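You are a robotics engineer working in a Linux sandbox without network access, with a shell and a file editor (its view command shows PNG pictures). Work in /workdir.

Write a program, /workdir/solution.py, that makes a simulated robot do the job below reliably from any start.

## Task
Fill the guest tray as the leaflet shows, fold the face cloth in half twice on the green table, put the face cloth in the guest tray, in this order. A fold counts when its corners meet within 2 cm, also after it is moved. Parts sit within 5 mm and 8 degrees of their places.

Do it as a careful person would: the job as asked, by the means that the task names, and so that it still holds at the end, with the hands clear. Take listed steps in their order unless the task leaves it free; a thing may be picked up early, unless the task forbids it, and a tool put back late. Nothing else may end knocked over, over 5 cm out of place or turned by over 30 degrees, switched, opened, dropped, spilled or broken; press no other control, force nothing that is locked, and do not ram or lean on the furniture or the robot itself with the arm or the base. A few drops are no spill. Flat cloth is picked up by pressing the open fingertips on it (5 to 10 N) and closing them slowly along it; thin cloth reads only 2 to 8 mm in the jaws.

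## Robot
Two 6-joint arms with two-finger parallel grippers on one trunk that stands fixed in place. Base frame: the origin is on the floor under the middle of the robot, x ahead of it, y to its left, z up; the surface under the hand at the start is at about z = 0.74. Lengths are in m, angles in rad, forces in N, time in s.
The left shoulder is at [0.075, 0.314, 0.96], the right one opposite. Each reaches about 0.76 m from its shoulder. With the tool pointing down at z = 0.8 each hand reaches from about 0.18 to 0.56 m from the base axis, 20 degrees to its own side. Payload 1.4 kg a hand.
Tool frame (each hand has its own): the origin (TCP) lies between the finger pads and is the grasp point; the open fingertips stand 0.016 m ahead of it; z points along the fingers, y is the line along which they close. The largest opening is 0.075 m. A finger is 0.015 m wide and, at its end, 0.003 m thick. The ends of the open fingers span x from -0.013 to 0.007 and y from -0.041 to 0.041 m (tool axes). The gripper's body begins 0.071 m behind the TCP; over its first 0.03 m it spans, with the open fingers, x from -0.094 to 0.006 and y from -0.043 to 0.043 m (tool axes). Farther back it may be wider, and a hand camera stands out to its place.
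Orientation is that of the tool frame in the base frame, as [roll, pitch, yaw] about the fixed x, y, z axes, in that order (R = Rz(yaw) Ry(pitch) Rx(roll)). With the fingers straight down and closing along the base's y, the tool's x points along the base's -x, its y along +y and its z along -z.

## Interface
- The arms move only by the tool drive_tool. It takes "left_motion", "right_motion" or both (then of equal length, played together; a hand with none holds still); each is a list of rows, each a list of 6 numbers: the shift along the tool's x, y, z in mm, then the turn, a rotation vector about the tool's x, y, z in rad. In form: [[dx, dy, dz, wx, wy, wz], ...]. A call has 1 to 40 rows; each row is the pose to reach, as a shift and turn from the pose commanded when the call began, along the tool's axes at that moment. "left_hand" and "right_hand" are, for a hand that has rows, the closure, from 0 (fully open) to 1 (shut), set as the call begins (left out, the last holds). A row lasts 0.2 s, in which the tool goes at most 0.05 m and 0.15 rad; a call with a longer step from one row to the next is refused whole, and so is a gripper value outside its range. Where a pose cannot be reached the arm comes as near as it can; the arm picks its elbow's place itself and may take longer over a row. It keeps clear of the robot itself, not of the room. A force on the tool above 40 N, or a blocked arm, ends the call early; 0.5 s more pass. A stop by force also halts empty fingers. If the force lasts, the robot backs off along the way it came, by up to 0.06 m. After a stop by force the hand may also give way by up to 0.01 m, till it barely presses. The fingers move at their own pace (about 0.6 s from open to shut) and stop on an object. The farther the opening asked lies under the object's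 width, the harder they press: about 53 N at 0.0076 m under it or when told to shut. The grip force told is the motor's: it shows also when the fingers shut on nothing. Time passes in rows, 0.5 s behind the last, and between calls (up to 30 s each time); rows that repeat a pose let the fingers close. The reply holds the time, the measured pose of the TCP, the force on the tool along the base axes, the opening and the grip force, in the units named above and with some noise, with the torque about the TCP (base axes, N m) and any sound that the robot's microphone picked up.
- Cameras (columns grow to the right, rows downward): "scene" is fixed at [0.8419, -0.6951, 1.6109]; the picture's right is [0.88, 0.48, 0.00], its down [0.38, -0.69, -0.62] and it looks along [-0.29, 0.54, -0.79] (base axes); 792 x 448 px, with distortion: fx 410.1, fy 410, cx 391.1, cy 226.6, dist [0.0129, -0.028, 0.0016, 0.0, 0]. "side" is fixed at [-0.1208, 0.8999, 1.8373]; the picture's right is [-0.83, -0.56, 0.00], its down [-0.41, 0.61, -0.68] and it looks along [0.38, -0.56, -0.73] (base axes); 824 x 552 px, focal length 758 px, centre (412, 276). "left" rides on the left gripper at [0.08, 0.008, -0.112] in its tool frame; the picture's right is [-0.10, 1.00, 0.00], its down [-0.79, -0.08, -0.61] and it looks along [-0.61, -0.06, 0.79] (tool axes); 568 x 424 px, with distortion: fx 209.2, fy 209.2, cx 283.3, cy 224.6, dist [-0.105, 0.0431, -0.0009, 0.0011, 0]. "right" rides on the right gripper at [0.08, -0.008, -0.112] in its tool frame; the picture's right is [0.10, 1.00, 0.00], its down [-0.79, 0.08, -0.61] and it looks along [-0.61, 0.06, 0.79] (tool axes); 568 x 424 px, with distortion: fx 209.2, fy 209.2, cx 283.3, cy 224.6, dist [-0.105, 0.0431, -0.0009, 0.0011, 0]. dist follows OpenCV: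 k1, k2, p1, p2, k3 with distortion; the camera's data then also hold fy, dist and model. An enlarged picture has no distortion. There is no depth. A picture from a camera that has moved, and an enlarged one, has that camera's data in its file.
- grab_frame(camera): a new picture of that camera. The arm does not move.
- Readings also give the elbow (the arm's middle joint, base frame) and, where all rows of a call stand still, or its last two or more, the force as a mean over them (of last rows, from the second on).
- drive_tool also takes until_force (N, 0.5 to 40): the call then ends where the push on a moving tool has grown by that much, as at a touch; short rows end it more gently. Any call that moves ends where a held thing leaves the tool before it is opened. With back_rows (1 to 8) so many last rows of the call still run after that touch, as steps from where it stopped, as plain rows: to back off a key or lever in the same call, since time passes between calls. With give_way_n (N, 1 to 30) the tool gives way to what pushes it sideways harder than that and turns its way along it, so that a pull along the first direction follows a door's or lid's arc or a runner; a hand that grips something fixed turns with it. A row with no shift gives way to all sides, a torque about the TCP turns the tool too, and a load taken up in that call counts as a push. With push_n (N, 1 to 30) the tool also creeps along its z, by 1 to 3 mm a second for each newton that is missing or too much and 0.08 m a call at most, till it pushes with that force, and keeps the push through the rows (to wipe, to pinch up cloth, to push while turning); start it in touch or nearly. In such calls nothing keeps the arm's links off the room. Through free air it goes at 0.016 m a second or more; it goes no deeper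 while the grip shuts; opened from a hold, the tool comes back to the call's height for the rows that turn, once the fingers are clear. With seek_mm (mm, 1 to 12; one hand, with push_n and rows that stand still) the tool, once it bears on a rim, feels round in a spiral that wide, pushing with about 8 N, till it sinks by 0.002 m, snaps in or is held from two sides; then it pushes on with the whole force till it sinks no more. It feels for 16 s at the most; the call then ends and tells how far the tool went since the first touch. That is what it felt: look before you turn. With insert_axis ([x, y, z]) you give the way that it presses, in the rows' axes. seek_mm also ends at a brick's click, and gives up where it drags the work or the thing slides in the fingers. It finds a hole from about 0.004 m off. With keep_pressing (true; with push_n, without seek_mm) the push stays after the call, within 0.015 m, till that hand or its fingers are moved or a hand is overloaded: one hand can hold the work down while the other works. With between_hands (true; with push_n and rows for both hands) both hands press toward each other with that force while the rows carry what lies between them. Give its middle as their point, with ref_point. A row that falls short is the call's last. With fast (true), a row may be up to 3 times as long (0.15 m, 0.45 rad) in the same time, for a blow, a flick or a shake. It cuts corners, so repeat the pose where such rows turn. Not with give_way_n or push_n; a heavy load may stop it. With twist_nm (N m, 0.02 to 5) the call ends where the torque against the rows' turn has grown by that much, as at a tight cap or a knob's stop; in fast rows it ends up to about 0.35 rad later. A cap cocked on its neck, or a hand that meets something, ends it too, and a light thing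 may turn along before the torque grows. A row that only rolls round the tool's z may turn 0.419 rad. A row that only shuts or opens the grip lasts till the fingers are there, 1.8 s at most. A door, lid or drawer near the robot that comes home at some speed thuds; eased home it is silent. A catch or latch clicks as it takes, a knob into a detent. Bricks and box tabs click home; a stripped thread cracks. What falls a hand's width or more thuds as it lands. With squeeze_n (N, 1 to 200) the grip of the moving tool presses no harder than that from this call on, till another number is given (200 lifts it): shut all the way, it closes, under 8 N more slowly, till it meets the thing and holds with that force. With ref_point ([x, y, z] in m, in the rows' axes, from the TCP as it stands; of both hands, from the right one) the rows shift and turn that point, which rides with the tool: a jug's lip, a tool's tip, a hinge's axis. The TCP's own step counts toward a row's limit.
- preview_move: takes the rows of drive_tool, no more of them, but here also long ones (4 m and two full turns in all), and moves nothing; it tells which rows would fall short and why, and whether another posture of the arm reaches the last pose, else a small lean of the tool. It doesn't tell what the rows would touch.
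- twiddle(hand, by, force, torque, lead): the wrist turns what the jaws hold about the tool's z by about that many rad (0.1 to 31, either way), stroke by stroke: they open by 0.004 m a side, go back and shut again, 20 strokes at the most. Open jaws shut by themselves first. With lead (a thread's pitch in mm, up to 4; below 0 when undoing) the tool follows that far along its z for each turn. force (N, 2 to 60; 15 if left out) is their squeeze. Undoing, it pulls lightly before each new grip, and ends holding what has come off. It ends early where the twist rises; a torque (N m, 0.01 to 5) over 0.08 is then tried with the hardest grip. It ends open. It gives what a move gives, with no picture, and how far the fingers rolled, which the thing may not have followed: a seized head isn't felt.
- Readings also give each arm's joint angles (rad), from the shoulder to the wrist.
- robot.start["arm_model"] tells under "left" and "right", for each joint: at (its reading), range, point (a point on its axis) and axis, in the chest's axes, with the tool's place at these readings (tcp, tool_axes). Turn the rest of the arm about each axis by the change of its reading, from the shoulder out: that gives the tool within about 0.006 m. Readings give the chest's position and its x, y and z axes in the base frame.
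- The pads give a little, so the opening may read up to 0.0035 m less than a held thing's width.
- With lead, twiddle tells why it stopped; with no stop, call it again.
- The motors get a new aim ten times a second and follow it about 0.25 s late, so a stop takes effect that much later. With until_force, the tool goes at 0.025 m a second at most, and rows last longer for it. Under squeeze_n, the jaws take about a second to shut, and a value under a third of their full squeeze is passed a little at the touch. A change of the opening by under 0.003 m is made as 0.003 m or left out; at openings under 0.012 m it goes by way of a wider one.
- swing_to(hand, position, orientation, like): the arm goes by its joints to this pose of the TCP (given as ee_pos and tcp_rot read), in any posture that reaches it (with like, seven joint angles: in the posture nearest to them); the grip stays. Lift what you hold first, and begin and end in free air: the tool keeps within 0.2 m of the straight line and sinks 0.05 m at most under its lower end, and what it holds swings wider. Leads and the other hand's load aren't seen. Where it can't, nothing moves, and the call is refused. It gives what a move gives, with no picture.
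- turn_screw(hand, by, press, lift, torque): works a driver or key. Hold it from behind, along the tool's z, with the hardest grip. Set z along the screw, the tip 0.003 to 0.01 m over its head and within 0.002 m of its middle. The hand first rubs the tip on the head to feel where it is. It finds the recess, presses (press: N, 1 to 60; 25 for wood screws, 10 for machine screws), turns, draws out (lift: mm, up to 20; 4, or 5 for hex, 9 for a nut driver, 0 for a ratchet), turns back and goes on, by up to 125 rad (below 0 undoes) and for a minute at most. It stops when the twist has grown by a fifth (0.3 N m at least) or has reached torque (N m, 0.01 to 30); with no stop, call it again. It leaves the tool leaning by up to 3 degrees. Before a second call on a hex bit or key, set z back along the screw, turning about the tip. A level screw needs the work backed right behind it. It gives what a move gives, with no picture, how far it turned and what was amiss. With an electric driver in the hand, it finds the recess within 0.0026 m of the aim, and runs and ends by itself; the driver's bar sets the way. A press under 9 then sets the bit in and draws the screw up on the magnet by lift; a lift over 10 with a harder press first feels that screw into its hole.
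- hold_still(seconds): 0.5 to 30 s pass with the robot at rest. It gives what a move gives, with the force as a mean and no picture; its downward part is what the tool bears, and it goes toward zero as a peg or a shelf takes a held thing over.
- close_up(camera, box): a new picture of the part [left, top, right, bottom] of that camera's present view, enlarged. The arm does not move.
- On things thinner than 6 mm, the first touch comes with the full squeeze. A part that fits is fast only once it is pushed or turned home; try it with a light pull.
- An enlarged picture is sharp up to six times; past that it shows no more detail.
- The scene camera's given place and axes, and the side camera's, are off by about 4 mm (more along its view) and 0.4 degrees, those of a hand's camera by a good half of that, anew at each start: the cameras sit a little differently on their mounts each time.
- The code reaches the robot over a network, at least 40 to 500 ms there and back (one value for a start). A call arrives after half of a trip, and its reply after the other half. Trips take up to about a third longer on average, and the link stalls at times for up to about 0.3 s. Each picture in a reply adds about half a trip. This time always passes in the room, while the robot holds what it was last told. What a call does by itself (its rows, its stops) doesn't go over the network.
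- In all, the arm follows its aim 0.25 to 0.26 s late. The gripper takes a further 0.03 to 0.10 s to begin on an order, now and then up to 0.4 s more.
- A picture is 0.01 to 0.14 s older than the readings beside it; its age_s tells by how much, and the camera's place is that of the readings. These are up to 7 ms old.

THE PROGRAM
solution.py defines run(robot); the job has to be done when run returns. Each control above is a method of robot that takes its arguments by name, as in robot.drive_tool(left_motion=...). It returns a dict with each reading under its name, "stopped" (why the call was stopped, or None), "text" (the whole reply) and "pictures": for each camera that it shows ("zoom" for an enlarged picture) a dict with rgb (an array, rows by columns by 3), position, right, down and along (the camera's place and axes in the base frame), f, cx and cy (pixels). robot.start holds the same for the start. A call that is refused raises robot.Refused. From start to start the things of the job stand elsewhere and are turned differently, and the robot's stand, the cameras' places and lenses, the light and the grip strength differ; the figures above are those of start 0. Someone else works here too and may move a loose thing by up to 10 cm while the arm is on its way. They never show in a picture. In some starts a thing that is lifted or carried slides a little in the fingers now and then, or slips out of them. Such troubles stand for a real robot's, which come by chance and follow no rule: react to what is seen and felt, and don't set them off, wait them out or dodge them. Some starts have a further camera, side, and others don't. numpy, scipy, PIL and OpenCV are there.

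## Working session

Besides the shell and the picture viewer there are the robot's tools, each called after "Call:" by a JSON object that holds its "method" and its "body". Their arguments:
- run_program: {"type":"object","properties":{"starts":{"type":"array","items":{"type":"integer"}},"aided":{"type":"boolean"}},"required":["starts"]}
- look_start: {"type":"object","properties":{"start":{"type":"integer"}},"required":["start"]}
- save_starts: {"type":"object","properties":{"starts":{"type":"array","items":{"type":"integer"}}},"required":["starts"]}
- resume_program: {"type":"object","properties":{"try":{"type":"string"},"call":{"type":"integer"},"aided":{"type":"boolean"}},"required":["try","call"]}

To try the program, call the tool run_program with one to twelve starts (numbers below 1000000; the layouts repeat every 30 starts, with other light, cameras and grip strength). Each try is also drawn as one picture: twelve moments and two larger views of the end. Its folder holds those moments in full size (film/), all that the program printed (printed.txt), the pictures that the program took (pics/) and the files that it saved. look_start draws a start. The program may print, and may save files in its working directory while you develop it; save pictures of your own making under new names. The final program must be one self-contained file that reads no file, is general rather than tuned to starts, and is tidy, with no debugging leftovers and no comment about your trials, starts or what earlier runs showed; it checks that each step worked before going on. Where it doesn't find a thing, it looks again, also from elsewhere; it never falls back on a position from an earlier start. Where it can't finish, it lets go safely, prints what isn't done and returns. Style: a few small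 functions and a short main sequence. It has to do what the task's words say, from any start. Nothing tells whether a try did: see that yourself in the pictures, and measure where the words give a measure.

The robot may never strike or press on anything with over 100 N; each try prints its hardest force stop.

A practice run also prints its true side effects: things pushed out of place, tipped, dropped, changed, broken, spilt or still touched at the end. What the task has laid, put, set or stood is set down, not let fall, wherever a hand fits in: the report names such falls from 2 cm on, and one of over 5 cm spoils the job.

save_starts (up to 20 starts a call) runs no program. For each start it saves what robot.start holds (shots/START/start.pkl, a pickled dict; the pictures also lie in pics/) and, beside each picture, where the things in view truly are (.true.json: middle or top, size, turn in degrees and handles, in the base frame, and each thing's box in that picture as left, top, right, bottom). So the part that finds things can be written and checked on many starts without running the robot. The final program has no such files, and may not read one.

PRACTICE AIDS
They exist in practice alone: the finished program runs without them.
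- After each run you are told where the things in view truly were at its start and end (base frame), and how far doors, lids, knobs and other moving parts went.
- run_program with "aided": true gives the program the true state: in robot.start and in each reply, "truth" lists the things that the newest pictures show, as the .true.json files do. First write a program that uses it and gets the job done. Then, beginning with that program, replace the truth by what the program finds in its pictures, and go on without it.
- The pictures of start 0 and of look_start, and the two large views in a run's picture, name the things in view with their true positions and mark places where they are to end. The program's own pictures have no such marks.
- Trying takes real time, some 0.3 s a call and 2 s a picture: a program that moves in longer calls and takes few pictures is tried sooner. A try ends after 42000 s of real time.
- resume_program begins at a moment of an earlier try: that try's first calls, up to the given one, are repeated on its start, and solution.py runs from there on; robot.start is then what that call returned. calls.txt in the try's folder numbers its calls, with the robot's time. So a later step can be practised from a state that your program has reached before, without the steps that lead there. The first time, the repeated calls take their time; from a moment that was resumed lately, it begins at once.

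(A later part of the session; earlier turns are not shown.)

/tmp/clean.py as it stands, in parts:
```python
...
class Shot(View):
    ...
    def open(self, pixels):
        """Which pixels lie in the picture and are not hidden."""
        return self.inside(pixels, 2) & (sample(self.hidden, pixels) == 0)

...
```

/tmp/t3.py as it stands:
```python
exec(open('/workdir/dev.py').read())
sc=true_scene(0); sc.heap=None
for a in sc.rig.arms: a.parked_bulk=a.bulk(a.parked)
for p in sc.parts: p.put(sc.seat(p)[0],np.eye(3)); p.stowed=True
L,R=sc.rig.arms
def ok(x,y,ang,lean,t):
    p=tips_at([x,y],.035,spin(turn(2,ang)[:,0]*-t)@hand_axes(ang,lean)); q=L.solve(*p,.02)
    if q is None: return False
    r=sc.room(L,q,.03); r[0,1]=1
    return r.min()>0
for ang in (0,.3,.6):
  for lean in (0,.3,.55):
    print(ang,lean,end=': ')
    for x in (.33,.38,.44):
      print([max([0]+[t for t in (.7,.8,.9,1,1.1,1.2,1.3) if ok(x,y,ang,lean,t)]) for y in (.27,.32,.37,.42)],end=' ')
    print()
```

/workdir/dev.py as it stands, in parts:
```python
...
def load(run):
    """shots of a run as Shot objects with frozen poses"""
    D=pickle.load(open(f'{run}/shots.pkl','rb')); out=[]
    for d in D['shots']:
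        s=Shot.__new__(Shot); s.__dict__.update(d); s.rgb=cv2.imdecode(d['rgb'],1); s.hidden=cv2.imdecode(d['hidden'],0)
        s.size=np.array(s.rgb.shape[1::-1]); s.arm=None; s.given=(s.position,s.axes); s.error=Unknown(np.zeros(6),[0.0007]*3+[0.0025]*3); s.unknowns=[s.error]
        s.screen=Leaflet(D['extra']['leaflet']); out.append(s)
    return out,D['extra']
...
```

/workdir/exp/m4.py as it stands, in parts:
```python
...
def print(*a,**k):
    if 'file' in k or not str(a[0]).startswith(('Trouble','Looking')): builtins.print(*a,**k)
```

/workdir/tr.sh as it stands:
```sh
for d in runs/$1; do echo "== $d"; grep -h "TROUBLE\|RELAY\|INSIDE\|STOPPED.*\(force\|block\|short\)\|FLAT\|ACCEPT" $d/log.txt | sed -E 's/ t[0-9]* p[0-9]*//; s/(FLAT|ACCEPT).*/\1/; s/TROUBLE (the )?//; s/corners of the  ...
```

```bash
cd /workdir && cat src/corners.py exp/m4.py
```

```text
# ------------------------------------------------- the corners of the layers

GRAIN, STROKE = 0.0003, 20


def viewpoints(arm, target, outward, heading, lean, height):
    """Postures that move a hand's camera, without turning it, round a ring from which it sees a point."""
    axes = hand_axes(heading, lean)
    eyes = target[:2] + 0.05 * outward + ring(1, 6) * [0.04, 0.085] @ turn(2, heading)[:2, :2].T
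    eyes = at_level(eyes, TABLE_Z + max(height + (axes @ (arm.eye[0] - TOE))[2], 0.18))
    right, down, along = ((target - eyes) @ axes @ arm.eye[1]).T
    in_view = (np.abs(right) < 0.95 * along) & (np.abs(down + 0.43 * along) < 0.32 * along)
    postures = [arm.solve(eye - axes @ arm.eye[0], axes, 0.06) for eye in eyes[in_view]]
    return [q for q in postures if q is not None and arm.leeway(q) > 0.006]


def shots_around(scene, target, outward, radius=0.04):
    """Close shots of a point from above and from outside, with the fingers well away from the parts."""
    options = []
    for arm, aside, lean, height in itertools.product(scene.rig.arms, np.arange(-8, 8) * np.pi / 8, np.arange(-6, 9) * 0.1, (0.06, 0.1)):
        postures = viewpoints(arm, target, outward, angle_of(-outward) + aside, lean, height)
        options.append((len(postures) - 0.3 * abs(aside) - lean ** 2 - arm.distance(target) - 25 * height, arm, postures))
    for _, arm, postures in sorted(options, key=first, reverse=True):
        spared = all(scene.gap_to_parts(arm, q) > 0.022 for q in postures)
        postures = [q for q in postures if spared and scene.room(arm, q, OPENING).min() > 0.004]
        if len(postures) > 3:
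            make_way(scene, arm)
            for q in postures:
                travel(scene, arm, q, OPENING)
                scene.rig.rest()
                yield scene.rig.look(arm, target + at_level(ring(radius, 8), 0.0))
                dev_note(DEV["note"], (target[:2] + 0.012 * outward, -outward))
            return
    raise Trouble("there is no room for a close look")


def stroke(angle, start, end):
    """A filter that averages over a stretch of the ray at this angle."""
    along, aside = np.moveaxis(np.stack(np.meshgrid(*[np.arange(-STROKE, STROKE + 1)] * 2), -1) @ turn(2, angle)[:2, :2], -1, 0)
    weights = np.maximum(1 - np.abs(aside), 0) * (along >= start * STROKE) * (along <= end * STROKE)
    return weights / weights.sum()


def edge_starts(image, seen, angles):
    """For each angle and pixel, how clearly a sharp edge sets out from there; shadows have soft edges."""
    fine, coarse = [np.stack(np.gradient(cv2.GaussianBlur(image, (0, 0), blur), axis=(1, 0))) for blur in (0.8, 2.5)]
    sharp, soft = [np.einsum("iyxc,jyxc->yxij", fine, slopes).reshape(*seen.shape, 4) for slopes in (fine, coarse)]
    grain = 5 * np.median(sharp[seen] @ [1, 0, 0, 1]) + 1e-6
    for angle in angles:
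        along, across = [np.outer(way, way).ravel() for way in turn(2, angle)[:2, :2].T.astype(np.float32)]
        edges = np.maximum(sharp @ (across - 2 * along) - 1.4 * np.maximum(soft @ across, 0), 0) ** 2 / (sharp @ across + 1e-6)
        edges = cv2.dilate((seen * edges / (edges + grain)).astype(np.float32), None)
        near, far, behind = [cv2.filter2D(edges, -1, stroke(angle, *stretch)) for stretch in ((0.1, 0.5), (0.5, 1), (-0.7, -0.2))]
        yield np.minimum(near, far) - 0.5 * behind


def corner_rays(shot, target, sides):
    """The rays to what looks like corners of the cloth with edges along these two ways, and how much it does."""
    grid = target + at_level(np.stack(np.meshgrid(*[np.arange(-0.045, 0.045, GRAIN)] * 2), -1) @ sides, 0.0)
    pixels = shot.project(grid)
    seen = ndimage.minimum_filter(shot.open(pixels), 7)
    if not seen.any():
        return np.zeros((0, 3)), np.zeros(0)
    swerves = np.radians(np.arange(-35, 36, 7))
    starts = np.array(list(edge_starts(np.sqrt(sample(shot.smooth, pixels) + 4), seen, np.r_[swerves, swerves + np.pi / 2])))
    ones, others = np.split(starts, 2)
    square_or_sharper = np.maximum.accumulate(others).take(np.arange(len(swerves)) + 1, 0, mode="clip")
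    inside = shot.colours(shot.project(grid + at_level(0.002 * sides.sum(0), 0.0)))
    cloth = ramp(cv2.blur(ramp(inside[..., 1] + 0.5 * inside[..., 0], 0.05, 0.2), (7, 7)), 0.1, 0.5)
    scores = np.minimum(ones, square_or_sharper).max(0) * cloth
    found = (scores == ndimage.maximum_filter(scores, 11)) & (scores > 0.2)
    return unit(grid[found] - shot.position), scores[found]


def crossings(shots, sightings, level):
    """The points near a level where well scored rays of several shots meet; each ray counts for one point."""
    rays, scores = map(np.concatenate, zip(*sightings))
    views = np.repeat(np.arange(len(shots)), [len(own) for own, _ in sightings])
    across = np.eye(3) - rays[:, :, None] * rays[:, None]
    feet = np.einsum("nij,nj->ni", across, np.array([shot.position for shot in shots])[views])
    i, j = np.nonzero(views[:, None] < views)
    points = np.linalg.solve(across[i] + across[j], (feet[i] + feet[j])[..., None])[..., 0]
    points = points[np.abs(points[:, 2] - level) < 0.03]
    passes = np.exp(-0.5 * np.sum((np.einsum("nij,pj->pni", across, points) - feet) ** 2, -1) / 0.001 ** 2)
    while len(points):
        support = np.mean([(passes * scores)[:, views == view].max(1, initial=0) for view in range(len(shots))], 0)
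        if support.max() < 0.3:
            return
        weights = passes[support.argmax()] * scores
        yield np.linalg.solve(np.tensordot(weights, across, 1), weights @ feet)
        scores = scores * (passes[support.argmax()] < 0.2)


def layer_corners(scene, corners, index, height):
    """The corners of the layers that show at one corner of the folded cloth, from the lowest up."""
    inward = unit(unit(corners[index - 1] - corners[index]) + unit(corners[index - 3] - corners[index]))
    sides = unit(np.array([inward - leftwards(inward), inward + leftwards(inward)]))
    target = at_level(corners[index] + 0.012 * inward, TABLE_Z + height)
    shots = list(shots_around(scene, target, -inward))
    found = list(crossings(shots, [corner_rays(shot, target, sides) for shot in shots], target[2]))
    log(DEV["note"], len(shots), shots[0].arm.side, [(p * 1000).round(1) for p in found])
    return np.reshape(sorted(found, key=lambda point: point[2]), (-1, 3))


def span_of(points):
    """The largest level distance between two of the points."""
    return np.linalg.norm(points[:, None, :2] - points[:, :2], axis=2).max()


def middle_of(points):
    return (points.min(0) + points.max(0))[:2] / 2
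job0,run0,put0=do_job,run,put_in_bay
def put_in_bay(scene,packet):
    log('FACTORS',{}); dev_save(scene,f"packet{DEV['calls']}.pkl"); return put0(scene,packet)
def do_job(scene,slack):
    DEV['scene']=scene
    if time.time()-DEV['t0']>PAR['limit']*60: raise Enough
    job0(scene,slack)
def run(robot):
    DEV['never']=PAR.get('never'); DEV['doubt']=PAR.get('doubt'); DEV['rng']=np.random.default_rng(int(abs(robot.start['pictures']['scene']['position'][0])*1e5))
    DEV['doubt']=DEV['rng'].random()<PAR.get('doubt',0)
    try: run0(Spy(robot))
    except Enough: pass
    except Exception: log(traceback.format_exc()); print(traceback.format_exc()[-300:])
    finally:
        DEV['shots']=[s for s in DEV['shots'] if str(s['note'] if isinstance(s,dict) else getattr(s,'note',''))[:2] in('C2','C3','he','FO','LA','ca','se','ar')]
        scene=DEV.get('scene'); dump(scene and dict(table=scene.table.place.value,tray=scene.tray.place.value,leaflet=scene.leaflet.place.value))
import builtins
def print(*a,**k):
    if 'file' in k or not str(a[0]).startswith(('Trouble','Looking')): builtins.print(*a,**k)
```

```bash
cd /workdir && cat src/devhead.py && ls runs/070_start63 && cat t3.py
```

```text
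import pickle, time, os, traceback
DEV = dict(shots=[], t0=time.time(), calls=0, t=0, truth=None, file=None, note="around")
def fmt(a):
    if isinstance(a, (np.ndarray, np.floating, float)): return str(np.round(np.asarray(a, float), 4).tolist())
    if isinstance(a, (list, tuple)): return '[' + ', '.join(map(fmt, a)) + ']'
    return str(a)
def log(*a):
    s = ' '.join(map(fmt, a))
    if DEV['file']: print(f"[c{DEV['calls']} t{DEV['t']:.0f} p{len(DEV['shots'])-1}]", s, file=DEV['file'], flush=True)
    elif DEV.get('say'): print(s)
def keep(shot):
    if DEV['file']: shot.truth = DEV['truth']; shot.call = DEV['calls']; DEV['shots'].append(shot)
    if len(DEV['shots']) > 30: DEV['shots'][-31] = packed(DEV['shots'][-31])
def packed(s):
    return s if isinstance(s, dict) else dict(rgb=cv2.imencode('.jpg', s.rgb, [cv2.IMWRITE_JPEG_QUALITY, 97, cv2.IMWRITE_JPEG_SAMPLING_FACTOR, cv2.IMWRITE_JPEG_SAMPLING_FACTOR_444])[1] if str(getattr(s, 'note', ''))[:1] != 'C' else cv2.imencode('.png', s.rgb)[1], position=s.position, axes=s.axes, focal=s.focal, centre=s.centre, dist=s.dist, tint=s.tint,
              hidden=cv2.imencode('.png', s.hidden)[1], cam=s.arm.side if s.arm else 'scene', q=s.q, truth=s.truth, call=s.call, note=getattr(s, 'note', None),
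              hands=getattr(s, 'hands', None))
def dev_mem():
    import resource
    return resource.getrusage(resource.RUSAGE_SELF).ru_maxrss // 1024
class Spy:
    def __init__(s, robot):
        s.r = robot; s.start = robot.start; s.Refused = robot.Refused; DEV['truth'] = robot.start.get('truth'); DEV['file'] = open('log.txt', 'w')
    def __getattr__(s, name):
        def call(**k):
            DEV['calls'] += 1
            o = getattr(s.r, name)(**k)
            DEV['t'] = o.get('t', DEV['t']); DEV['truth'] = o.get('truth', DEV['truth']); DEV['last'] = o
            for line in o['text'].split('\n'):
                if not line.startswith(('left', 'right', 'chest', 't:', 'taken')) and 'times' not in line: log('  >>', line)
            return o
        return call
def true_things():
    T = {}
    for t in DEV['truth'] or []:
        n = t['name'].split()[-1]
        if 'centre' in t and 'cheese' not in t['name']: T[{'tube': 'balm'}.get(n, n)] = t
    return T
def dump(extra=None):
    S = [packed(s) for s in DEV['shots']]
    pickle.dump(dict(shots=S, extra=extra), open('shots.pkl', 'wb'))
    log('real time', round(time.time() - DEV['t0']), 'cpu', round(time.process_time()), 'MB', dev_mem())

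def dev_pose(t):
    return np.array(t['centre']), t['tilt']
def dev_true(part):
    t = true_things().get(part.name)
    return t and [((np.array(t['centre']) - part.world([0, 0, max(t['size'][2], part.height) / 2 if part.name == 'candle' else part.height / 2])) * 1000).round(1), t['tilt']]
def dev_offset(scene, part):
    T = true_things(); t, y = T.get(part.name), T.get('tray')
    if not t or not y: return None
    seat = np.array(y['centre']) + turn(2, scene.tray.place.value[2]) @ [*Tray.pockets[part.name if part.name != 'soap' else 'dish'][:2], 0]
    return [((np.array(t['centre']) - seat)[:2] * 1000).round(1), 'foot', round((t['foot_top_z'][0] - .74) * 1000), 'tilt', t['tilt']]

def dev_save(scene, name='state.pkl'):
    rig = scene.rig
    D = dict(table=scene.table.place.value, tray=scene.tray.place.value, leaflet=scene.leaflet.place.value, scene_error=rig.scene_error.value,
             tints={(k.side if k else 'scene'): v for k, v in rig.tints.items()}, lenses={k: {a: b for a, b in v.__dict__.items() if a != 'rgb'} for k, v in rig.lenses.items()},
             parts=[(p.frame and p.pose(), p.stowed) for p in scene.parts], calls=DEV['calls'],
             arms=[dict(offsets=a.offsets.value, stand=a.stand.value, mount=a.mount.value, **{k: getattr(a, k) for k in ('way', 'trim', 'goal', 'sent', 'parked', 'eye', 'limits', 'base', 'side')}) for a in rig.arms])
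    pickle.dump(D, open(name, 'wb')); log('SAVED', name, DEV['calls'])
def dev_load(robot, D):
    rig = Rig.__new__(Rig); rig.robot = robot; rig.arms = []
    for d in D['arms']:
        a = Arm.__new__(Arm); a.__dict__.update(d); a.load = a.hold = a.adrift = None
        for k in ('offsets', 'stand', 'mount'): setattr(a, k, Unknown(d[k], 0.001))
        a.read(robot.start); a.parked_bulk = a.bulk(a.parked); rig.arms.append(a)
    rig.left, rig.right = rig.arms; rig.scene_error = Unknown(D['scene_error'], 0.001)
    rig.tints = {getattr(rig, k, None): v for k, v in D['tints'].items()}; rig.lenses = {}
    for k, v in D['lenses'].items(): rig.lenses[k] = View.__new__(View); rig.lenses[k].__dict__.update(v)
    scene = Scene(rig, Table(D['table']), Tray(D['tray']), Leaflet(D['leaflet'])); rig.screen = scene.leaflet
    for p, (pose, stowed) in zip(scene.parts, D['parts']):
        p.stowed = stowed
        if pose: p.put(*pose)
    DEV['calls'] = D['calls']; DEV['scene'] = scene
    return scene
def dev_cloth():
    c = true_things().get('cloth')
    return c and [(np.array(c['own_corners']) * 1000 - [0, 0, 740]).round().astype(int).tolist(), c['lies_open']]
def dev_outline(outline, note):
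    if DEV['file']:
        DEV['shots'][-1].note = note; DEV['shots'][-1].hands = DEV['outline'] = dict(outline=outline, marks=[]); log(note, dev_cloth())
def dev_mark(points):
    if DEV['file']: DEV['outline']['marks'] = np.array(points)
def dev_note(note, more=None):
    if DEV['file']: DEV['shots'][-1].note = note; DEV['shots'][-1].hands = more
def dev_why(*a):
    DEV['why'] = fmt(a)
    if DEV.get('whys'): log('why', *a)
def dev_zoom(scene, note, r=0.11):
    c = true_things().get('cloth')
    if DEV['file'] and c:
        at = tips(min(scene.rig.arms, key=lambda a: a.pose()[0][2]).pose()) if note in ('held', 'carried') else at_level(c['centre'], .75)
        scene.rig.look(None, at + block([-r, -r, -.01], [r, r, 0], 1)).note = note
        log(note, dev_cloth(), [((tips(a.pose()) * 1000).round(), a.gap) for a in scene.rig.arms if a.pose()[0][2] < .95])
def dev_parked_zoom(scene, note):
    make_way(scene); dev_zoom(scene, note, .16 if note == 'FOLD1' else .12)

class Enough(Exception): pass
def dev_accept(scene):
    log('ACCEPT', [dev_offset(scene, p) for p in scene.parts])
    if DEV.get('never'): raise Trouble('again')
calls.txt
film
film.png
log.txt
packet468.pkl
packet786.pkl
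pics
printed.txt
shots.pkl
solution.py
import pickle,sys,glob
for d in sorted(glob.glob('runs/'+sys.argv[1])):
    D=pickle.load(open(d+'/shots.pkl','rb')); last={}; prev=None
    for s in D['shots']:
        for t in s['truth'] or []:
            if 'tilt' in t and t['name'].split()[-1] in('tube','candle','pot'):
                if t['tilt']>5 and last.get(t['name'],0)<=5: print(d,t['name'],t['tilt'],'between',prev,'and',s['call'],s['note'])
                last[t['name']]=t['tilt']
        prev=(s['call'],s['note'])
```

```bash
cd /workdir && bash tr.sh '070_*' | cut -c1-1500
```

```text
== runs/070_start60
259 FLAT;272 RELAY;372 NOMEET;491 FLAT;628 BAY;646 ACCEPT;
== runs/070_start62
342 FLAT;2x 355 RELAY;485 BAY;503 ACCEPT;583 a part has left its place;2x 669 soap is not in the fingers;3x 711 soap is out of reach;2x 763 soap is not in the fingers;2x 805 soap is out of reach;841 soap is not in the fingers;2x 860 soap is out of reach;892 soap does not get to its place;2x 895 soap is out of reach;10x 935 there is no room to put down the soap;1096 soap does not get to its place;12x 1097 there is no room to put down the soap;1289 soap does not get to its place;12x 1290 there is no room to put down the soap;1482 soap does not get to its place;12x 1483 there is no room to put down the soap;1675 soap does not get to its place;12x 1676 there is no room to put down the soap;1868 soap does not get to its place;12x 1869 there is no room to put down the soap;2061 soap does not get to its place;12x 2062 there is no room to put down the soap;2254 soap does not get to its place;12x 2255 there is no room to put down the soap;2447 soap does not get to its place;12x 2448 there is no room to put down the soap;2640 soap does not get to its place;12x 2641 there is no room to put down the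 soap;2833 soap does not get to its place;12x 2834 there is no room to put down the soap;3026 soap does not get to its place;12x 3027 there is no room to put down the soap;3219 soap does not get to its place;
== runs/070_start63
64 dish is not as it was;361 FLAT;496 BAY;514 NOMEET;678 FLAT;814 BAY;832 ACCEPT;
== runs/070_start65
296 FLAT;409 STOPPED None [right hand out of reach, approached as far as the arm can: row 2 (row 2:;417 STOPPED stopped in row 2 (right hand): the force on the tool passed its limit at 44 N ;419 move was cut short;452 cloth is not in the fingers;547 FLAT;667 STOPPED stopped in row 3 (right hand): the force on the tool passed its limit at 55 N ;669 move was cut short;705 load has slipped;838 FLAT;883 NOMEET;948 FLAT;1066 STOPPED stopped in row 4 (right hand): the force on the tool passed its limit at 40 N;1068 move was cut short;1164 FLAT;1300 BAY;1312 ACCEPT;
== runs/070_start66
139 pot is not as it was;305 FLAT;426 STOPPED stopped in row 2 (right hand): the force on the tool passed its limit at 40 N ;428 move was cut short;594 FLAT;639 NOMEET;780 FLAT;826 NOMEET;1051 FLAT;1118 cloth is out of reach;1184 FLAT;1308 STOPPED stopped in row 2 (right hand): the force on the tool passed its limit at 49 N;1310 move was cut short;1438 FLAT;1484 NOMEET;1549 FLAT;1614 cloth is out of reach;1746 FLAT;1760 RELAY;1888 BAY;1900 NOMEET;
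== runs/070_start75
357 FLAT;369 RELAY;405 NOMEET;501 FLAT;547 NOMEET;659 FLAT;670 RELAY;706 NOMEET;798 cloth is out of reach;893 FLAT;941 NOMEET;1216 cloth does not come to lie flat;1225 FLAT;1270 NOMEET;1354 FLAT;2x 1366 RELAY;1407 NOMEET;1507 FLAT;3x 1521 RELAY;1527 lower half of the cloth does not lie flat;2x 1797 cloth does not come to lie flat;
== runs/070_start85
96 load has slipped;117 soap is not as it was;161 load has slipped;421 FLAT;535 STOPPED stopped in row 3 (right hand): the force on the tool passed its limit at 40 N ;537 move was cut short;636 FLAT;746 NOMEET;842 FLAT;854 RELAY;892 NOMEET;1022 FLAT;1129 NOMEET;1242 FLAT;1254 load has slipped;1336 FLAT;1384 NOMEET;1463 FLAT;1489 fold is not neat;1589 FLAT;1708 STOPPED stopped in row 3 (right hand): the force on the tool passed its limit at 49 N;1710 move was cut short;1811 FLAT;1927 STOPPED None [right hand out of reach, approached as far as the arm can: row 2 (row 2;1929 move was cut short;2015 FLAT;3x 2029 RELAY;2037 lower half of the cloth does not lie flat;
== runs/070_start88
2x 125 load has slipped;435 FLAT;448 RELAY;572 BAY;590 ACCEPT;
```

```bash
cd /workdir && cat > t7.py <<'E'
import pickle,sys,glob
for d in sorted(glob.glob('runs/'+sys.argv[1])):
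    D=pickle.load(open(d+'/shots.pkl','rb')); last=None
    for s in D['shots']:
        for t in s['truth'] or []:
            if t['name'].split()[-1]=='tray':
                k=(t['centre'],t.get('turn',t.get('yaw')))
                if k!=last: print(d,s['call'],s['note'],k)
                last=k
E
python3 t7.py '070_*63'; grep -n "tray" runs/070_start63/log.txt | cut -c1-160 | head -30; cat runs/070_start63/printed.txt
```

```text
runs/070_start63 115 around ([0.487, -0.262, 0.753], 166.0)
1:[c60 t76 p18] tray shares [0.776, 0.4367]
3:[c62 t76 p20] tray 0.8626 [0.4703, -0.2676, 3.0734]
14:[c83 t135 p28] tray 0.8705 [0.4702, -0.2677, 3.0745]
35:[c103 t191 p32] tray 0.9935 [0.4686, -0.2679, 3.0755]
37:[c105 t193 p33] tray 0.9496 [0.4689, -0.2688, 3.0742]
43:[c112 t202 p34] tray 0.7356 [0.4817, -0.2602, 2.8953]
59:[c150 t280 p44] tray 0.9912 [0.4808, -0.2601, 2.8958]
61:[c152 t283 p45] tray 0.9813 [0.4808, -0.2604, 2.8951]
67:[c159 t292 p46] tray 0.9826 [0.4817, -0.2609, 2.8954]
77:[c186 t339 p54] tray 0.5491 [0.4822, -0.2589, 2.8932]
79:[c188 t341 p55] tray 0.573 [0.4815, -0.2583, 2.8932]
84:[c193 t348 p56] tray 0.532 [0.4822, -0.2595, 2.8936]
93:[c219 t390 p64] tray 0.9292 [0.4822, -0.2598, 2.8936]
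95:[c221 t393 p65] tray 0.9024 [0.4821, -0.2598, 2.8932]
101:[c227 t401 p66] tray 0.7238 [0.4822, -0.2599, 2.8929]
118:[c266 t476 p76] tray 0.962 [0.4819, -0.2601, 2.895]
120:[c268 t479 p77] tray 0.9254 [0.4825, -0.2602, 2.8906]
127:[c274 t487 p78] tray 0.8939 [0.4823, -0.2592, 2.8923]
133:[c280 t495 p79] tray 0.7297 [0.4827, -0.2591, 2.8948]
136:[c305 t530 p88] tray 0.7675 [0.4823, -0.2593, 2.8919]
143:[c322 t566 p91] tray 0.7359 [0.4822, -0.2593, 2.8925]
153:[c342 t620 p94] tray 0.7483 [0.4823, -0.2594, 2.8926]
162:[c361 t669 p97] tray 0.7438 [0.4822, -0.2594, 2.8927]
184:[c388 t724 p105] tray 0.7545 [0.4822, -0.2594, 2.8934]
201:[c450 t820 p125] tray 0.7713 [0.4822, -0.2593, 2.8922]
216:[c482 t872 p135] tray 0.6982 [0.4817, -0.2599, 2.8977]
220:[c496 t896 p140] tray 0.7275 [0.4822, -0.2593, 2.8926]
226:[c524 t937 p149] tray 0.7416 [0.482, -0.2593, 2.893]
233:[c538 t976 p150] tray 0.9818 [0.4806, -0.2602, 2.8951]
236:[c558 t1002 p157] tray 0.9815 [0.4807, -0.2595, 2.8962]
Done: the tray is filled and the folded cloth lies in it.Traceback (most recent call last):
  File "/workdir/t7.py", line 7, in <module>
    k=(t['centre'],t.get('turn',t.get('yaw')))
       ~^^^^^^^^^^
KeyError: 'centre'
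```

```bash
cd /workdir && sed -n 28,46p runs/070_start63/log.txt | cut -c1-220; sed -n 100,114p runs/070_start63/calls.txt | cut -c1-200; grep -n "tray" runs/069_start3/log.txt | cut -c1-160 | head -8
```

```text
[c92 t163 p30] stood [-5.2849, -2.372, 0.3959]
[c94 t166 p30] pick dish right -0.2845 -1.2662
[c97 t177 p31] close dish 0.8284 [-7.0721, -4.4589, 0.3869] true [[4.4, -2.5, -0.4], 0]
[c98 t179 p31] miss [0.7155, -2.5865, -0.1448]
[c99 t181 p31] miss [1.1912, 0.5731, 1.6407]
[c100 t184 p31] gripped 0.0539 [-0.0049, 0.0, 0.0242]
[c103 t191 p32] load dish 0.8261 [-0.2682, 0.1331, -0.0198, -3.7854, 0.7508, -0.0] true [[5.5, -2.3, -0.2], 0]
[c103 t191 p32] tray 0.9935 [0.4686, -0.2679, 3.0755]
[c105 t193 p33] load dish 0.9239 [-0.2251, 0.0342, 0.3185, 1.5723, 2.494, 0.0] true [[5.8, -1.3, -1.0], 0]
[c105 t193 p33] tray 0.9496 [0.4689, -0.2688, 3.0742]
[c105 t193 p33] miss [0.2476, 0.9207, -0.0]
[c106 t195 p33] miss [-0.524, -0.4406, -0.0]
[c107 t196 p33] miss [-0.9914, -0.3408, -0.0]
[c108 t197 p33] above [-1.908, -0.1348, 3.9214] true offset [[-2.1, -0.2], foot, 20, tilt, 0]
[c109 t199 p33] sunk [2.3976, -1.0153, -9.2105] true offset [[1.9, -1.2], foot, 8, tilt, 1]
[c112 t202 p34] tray 0.7356 [0.4817, -0.2602, 2.8953]
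[c112 t202 p34] seated 1 dish 0.9206 [1.3874, 0.3803, 1.4877, -4.2536, -3.7339, -0.0] true offset [[1.2, 0.6], foot, 6, tilt, 0]
[c130 t227 p40] seated 6 dish 0.8787 [0.3678, 1.3016, 1.3338, -1.7011, 1.4732, 0.0002] true offset [[1.2, 0.6], foot, 6, tilt, 0]
[c130 t227 p40] pick soap left -1.4998 -1.4972
100 183.7 s drive_tool
101 185.3 s drive_tool
102 190.7 s drive_tool
103 190.8 s close_up
104 193.2 s drive_tool
105 193.3 s close_up
106 194.6 s drive_tool
107 195.8 s drive_tool
108 197.0 s drive_tool
109 199.0 s drive_tool
110 200.5 s drive_tool
111 202.1 s drive_tool
112 202.2 s close_up
113 208.6 s drive_tool
114 209.7 s hold_still
2:[c60 t75 p18] tray shares [0.772, 0.4424]
4:[c62 t75 p20] tray 0.8216 [0.4765, -0.2655, 3.0757]
15:[c83 t137 p28] tray 0.8631 [0.4765, -0.2657, 3.0759]
36:[c102 t192 p32] tray 0.9481 [0.4759, -0.2662, 3.0785]
38:[c104 t195 p33] tray 0.9416 [0.476, -0.2661, 3.0786]
48:[c112 t215 p34] tray 0.6568 [0.491, -0.2531, 2.8612]
50:[c130 t239 p40] tray 0.6488 [0.4893, -0.2533, 2.8574]
66:[c150 t293 p44] tray 0.9714 [0.4899, -0.254, 2.8591]
```

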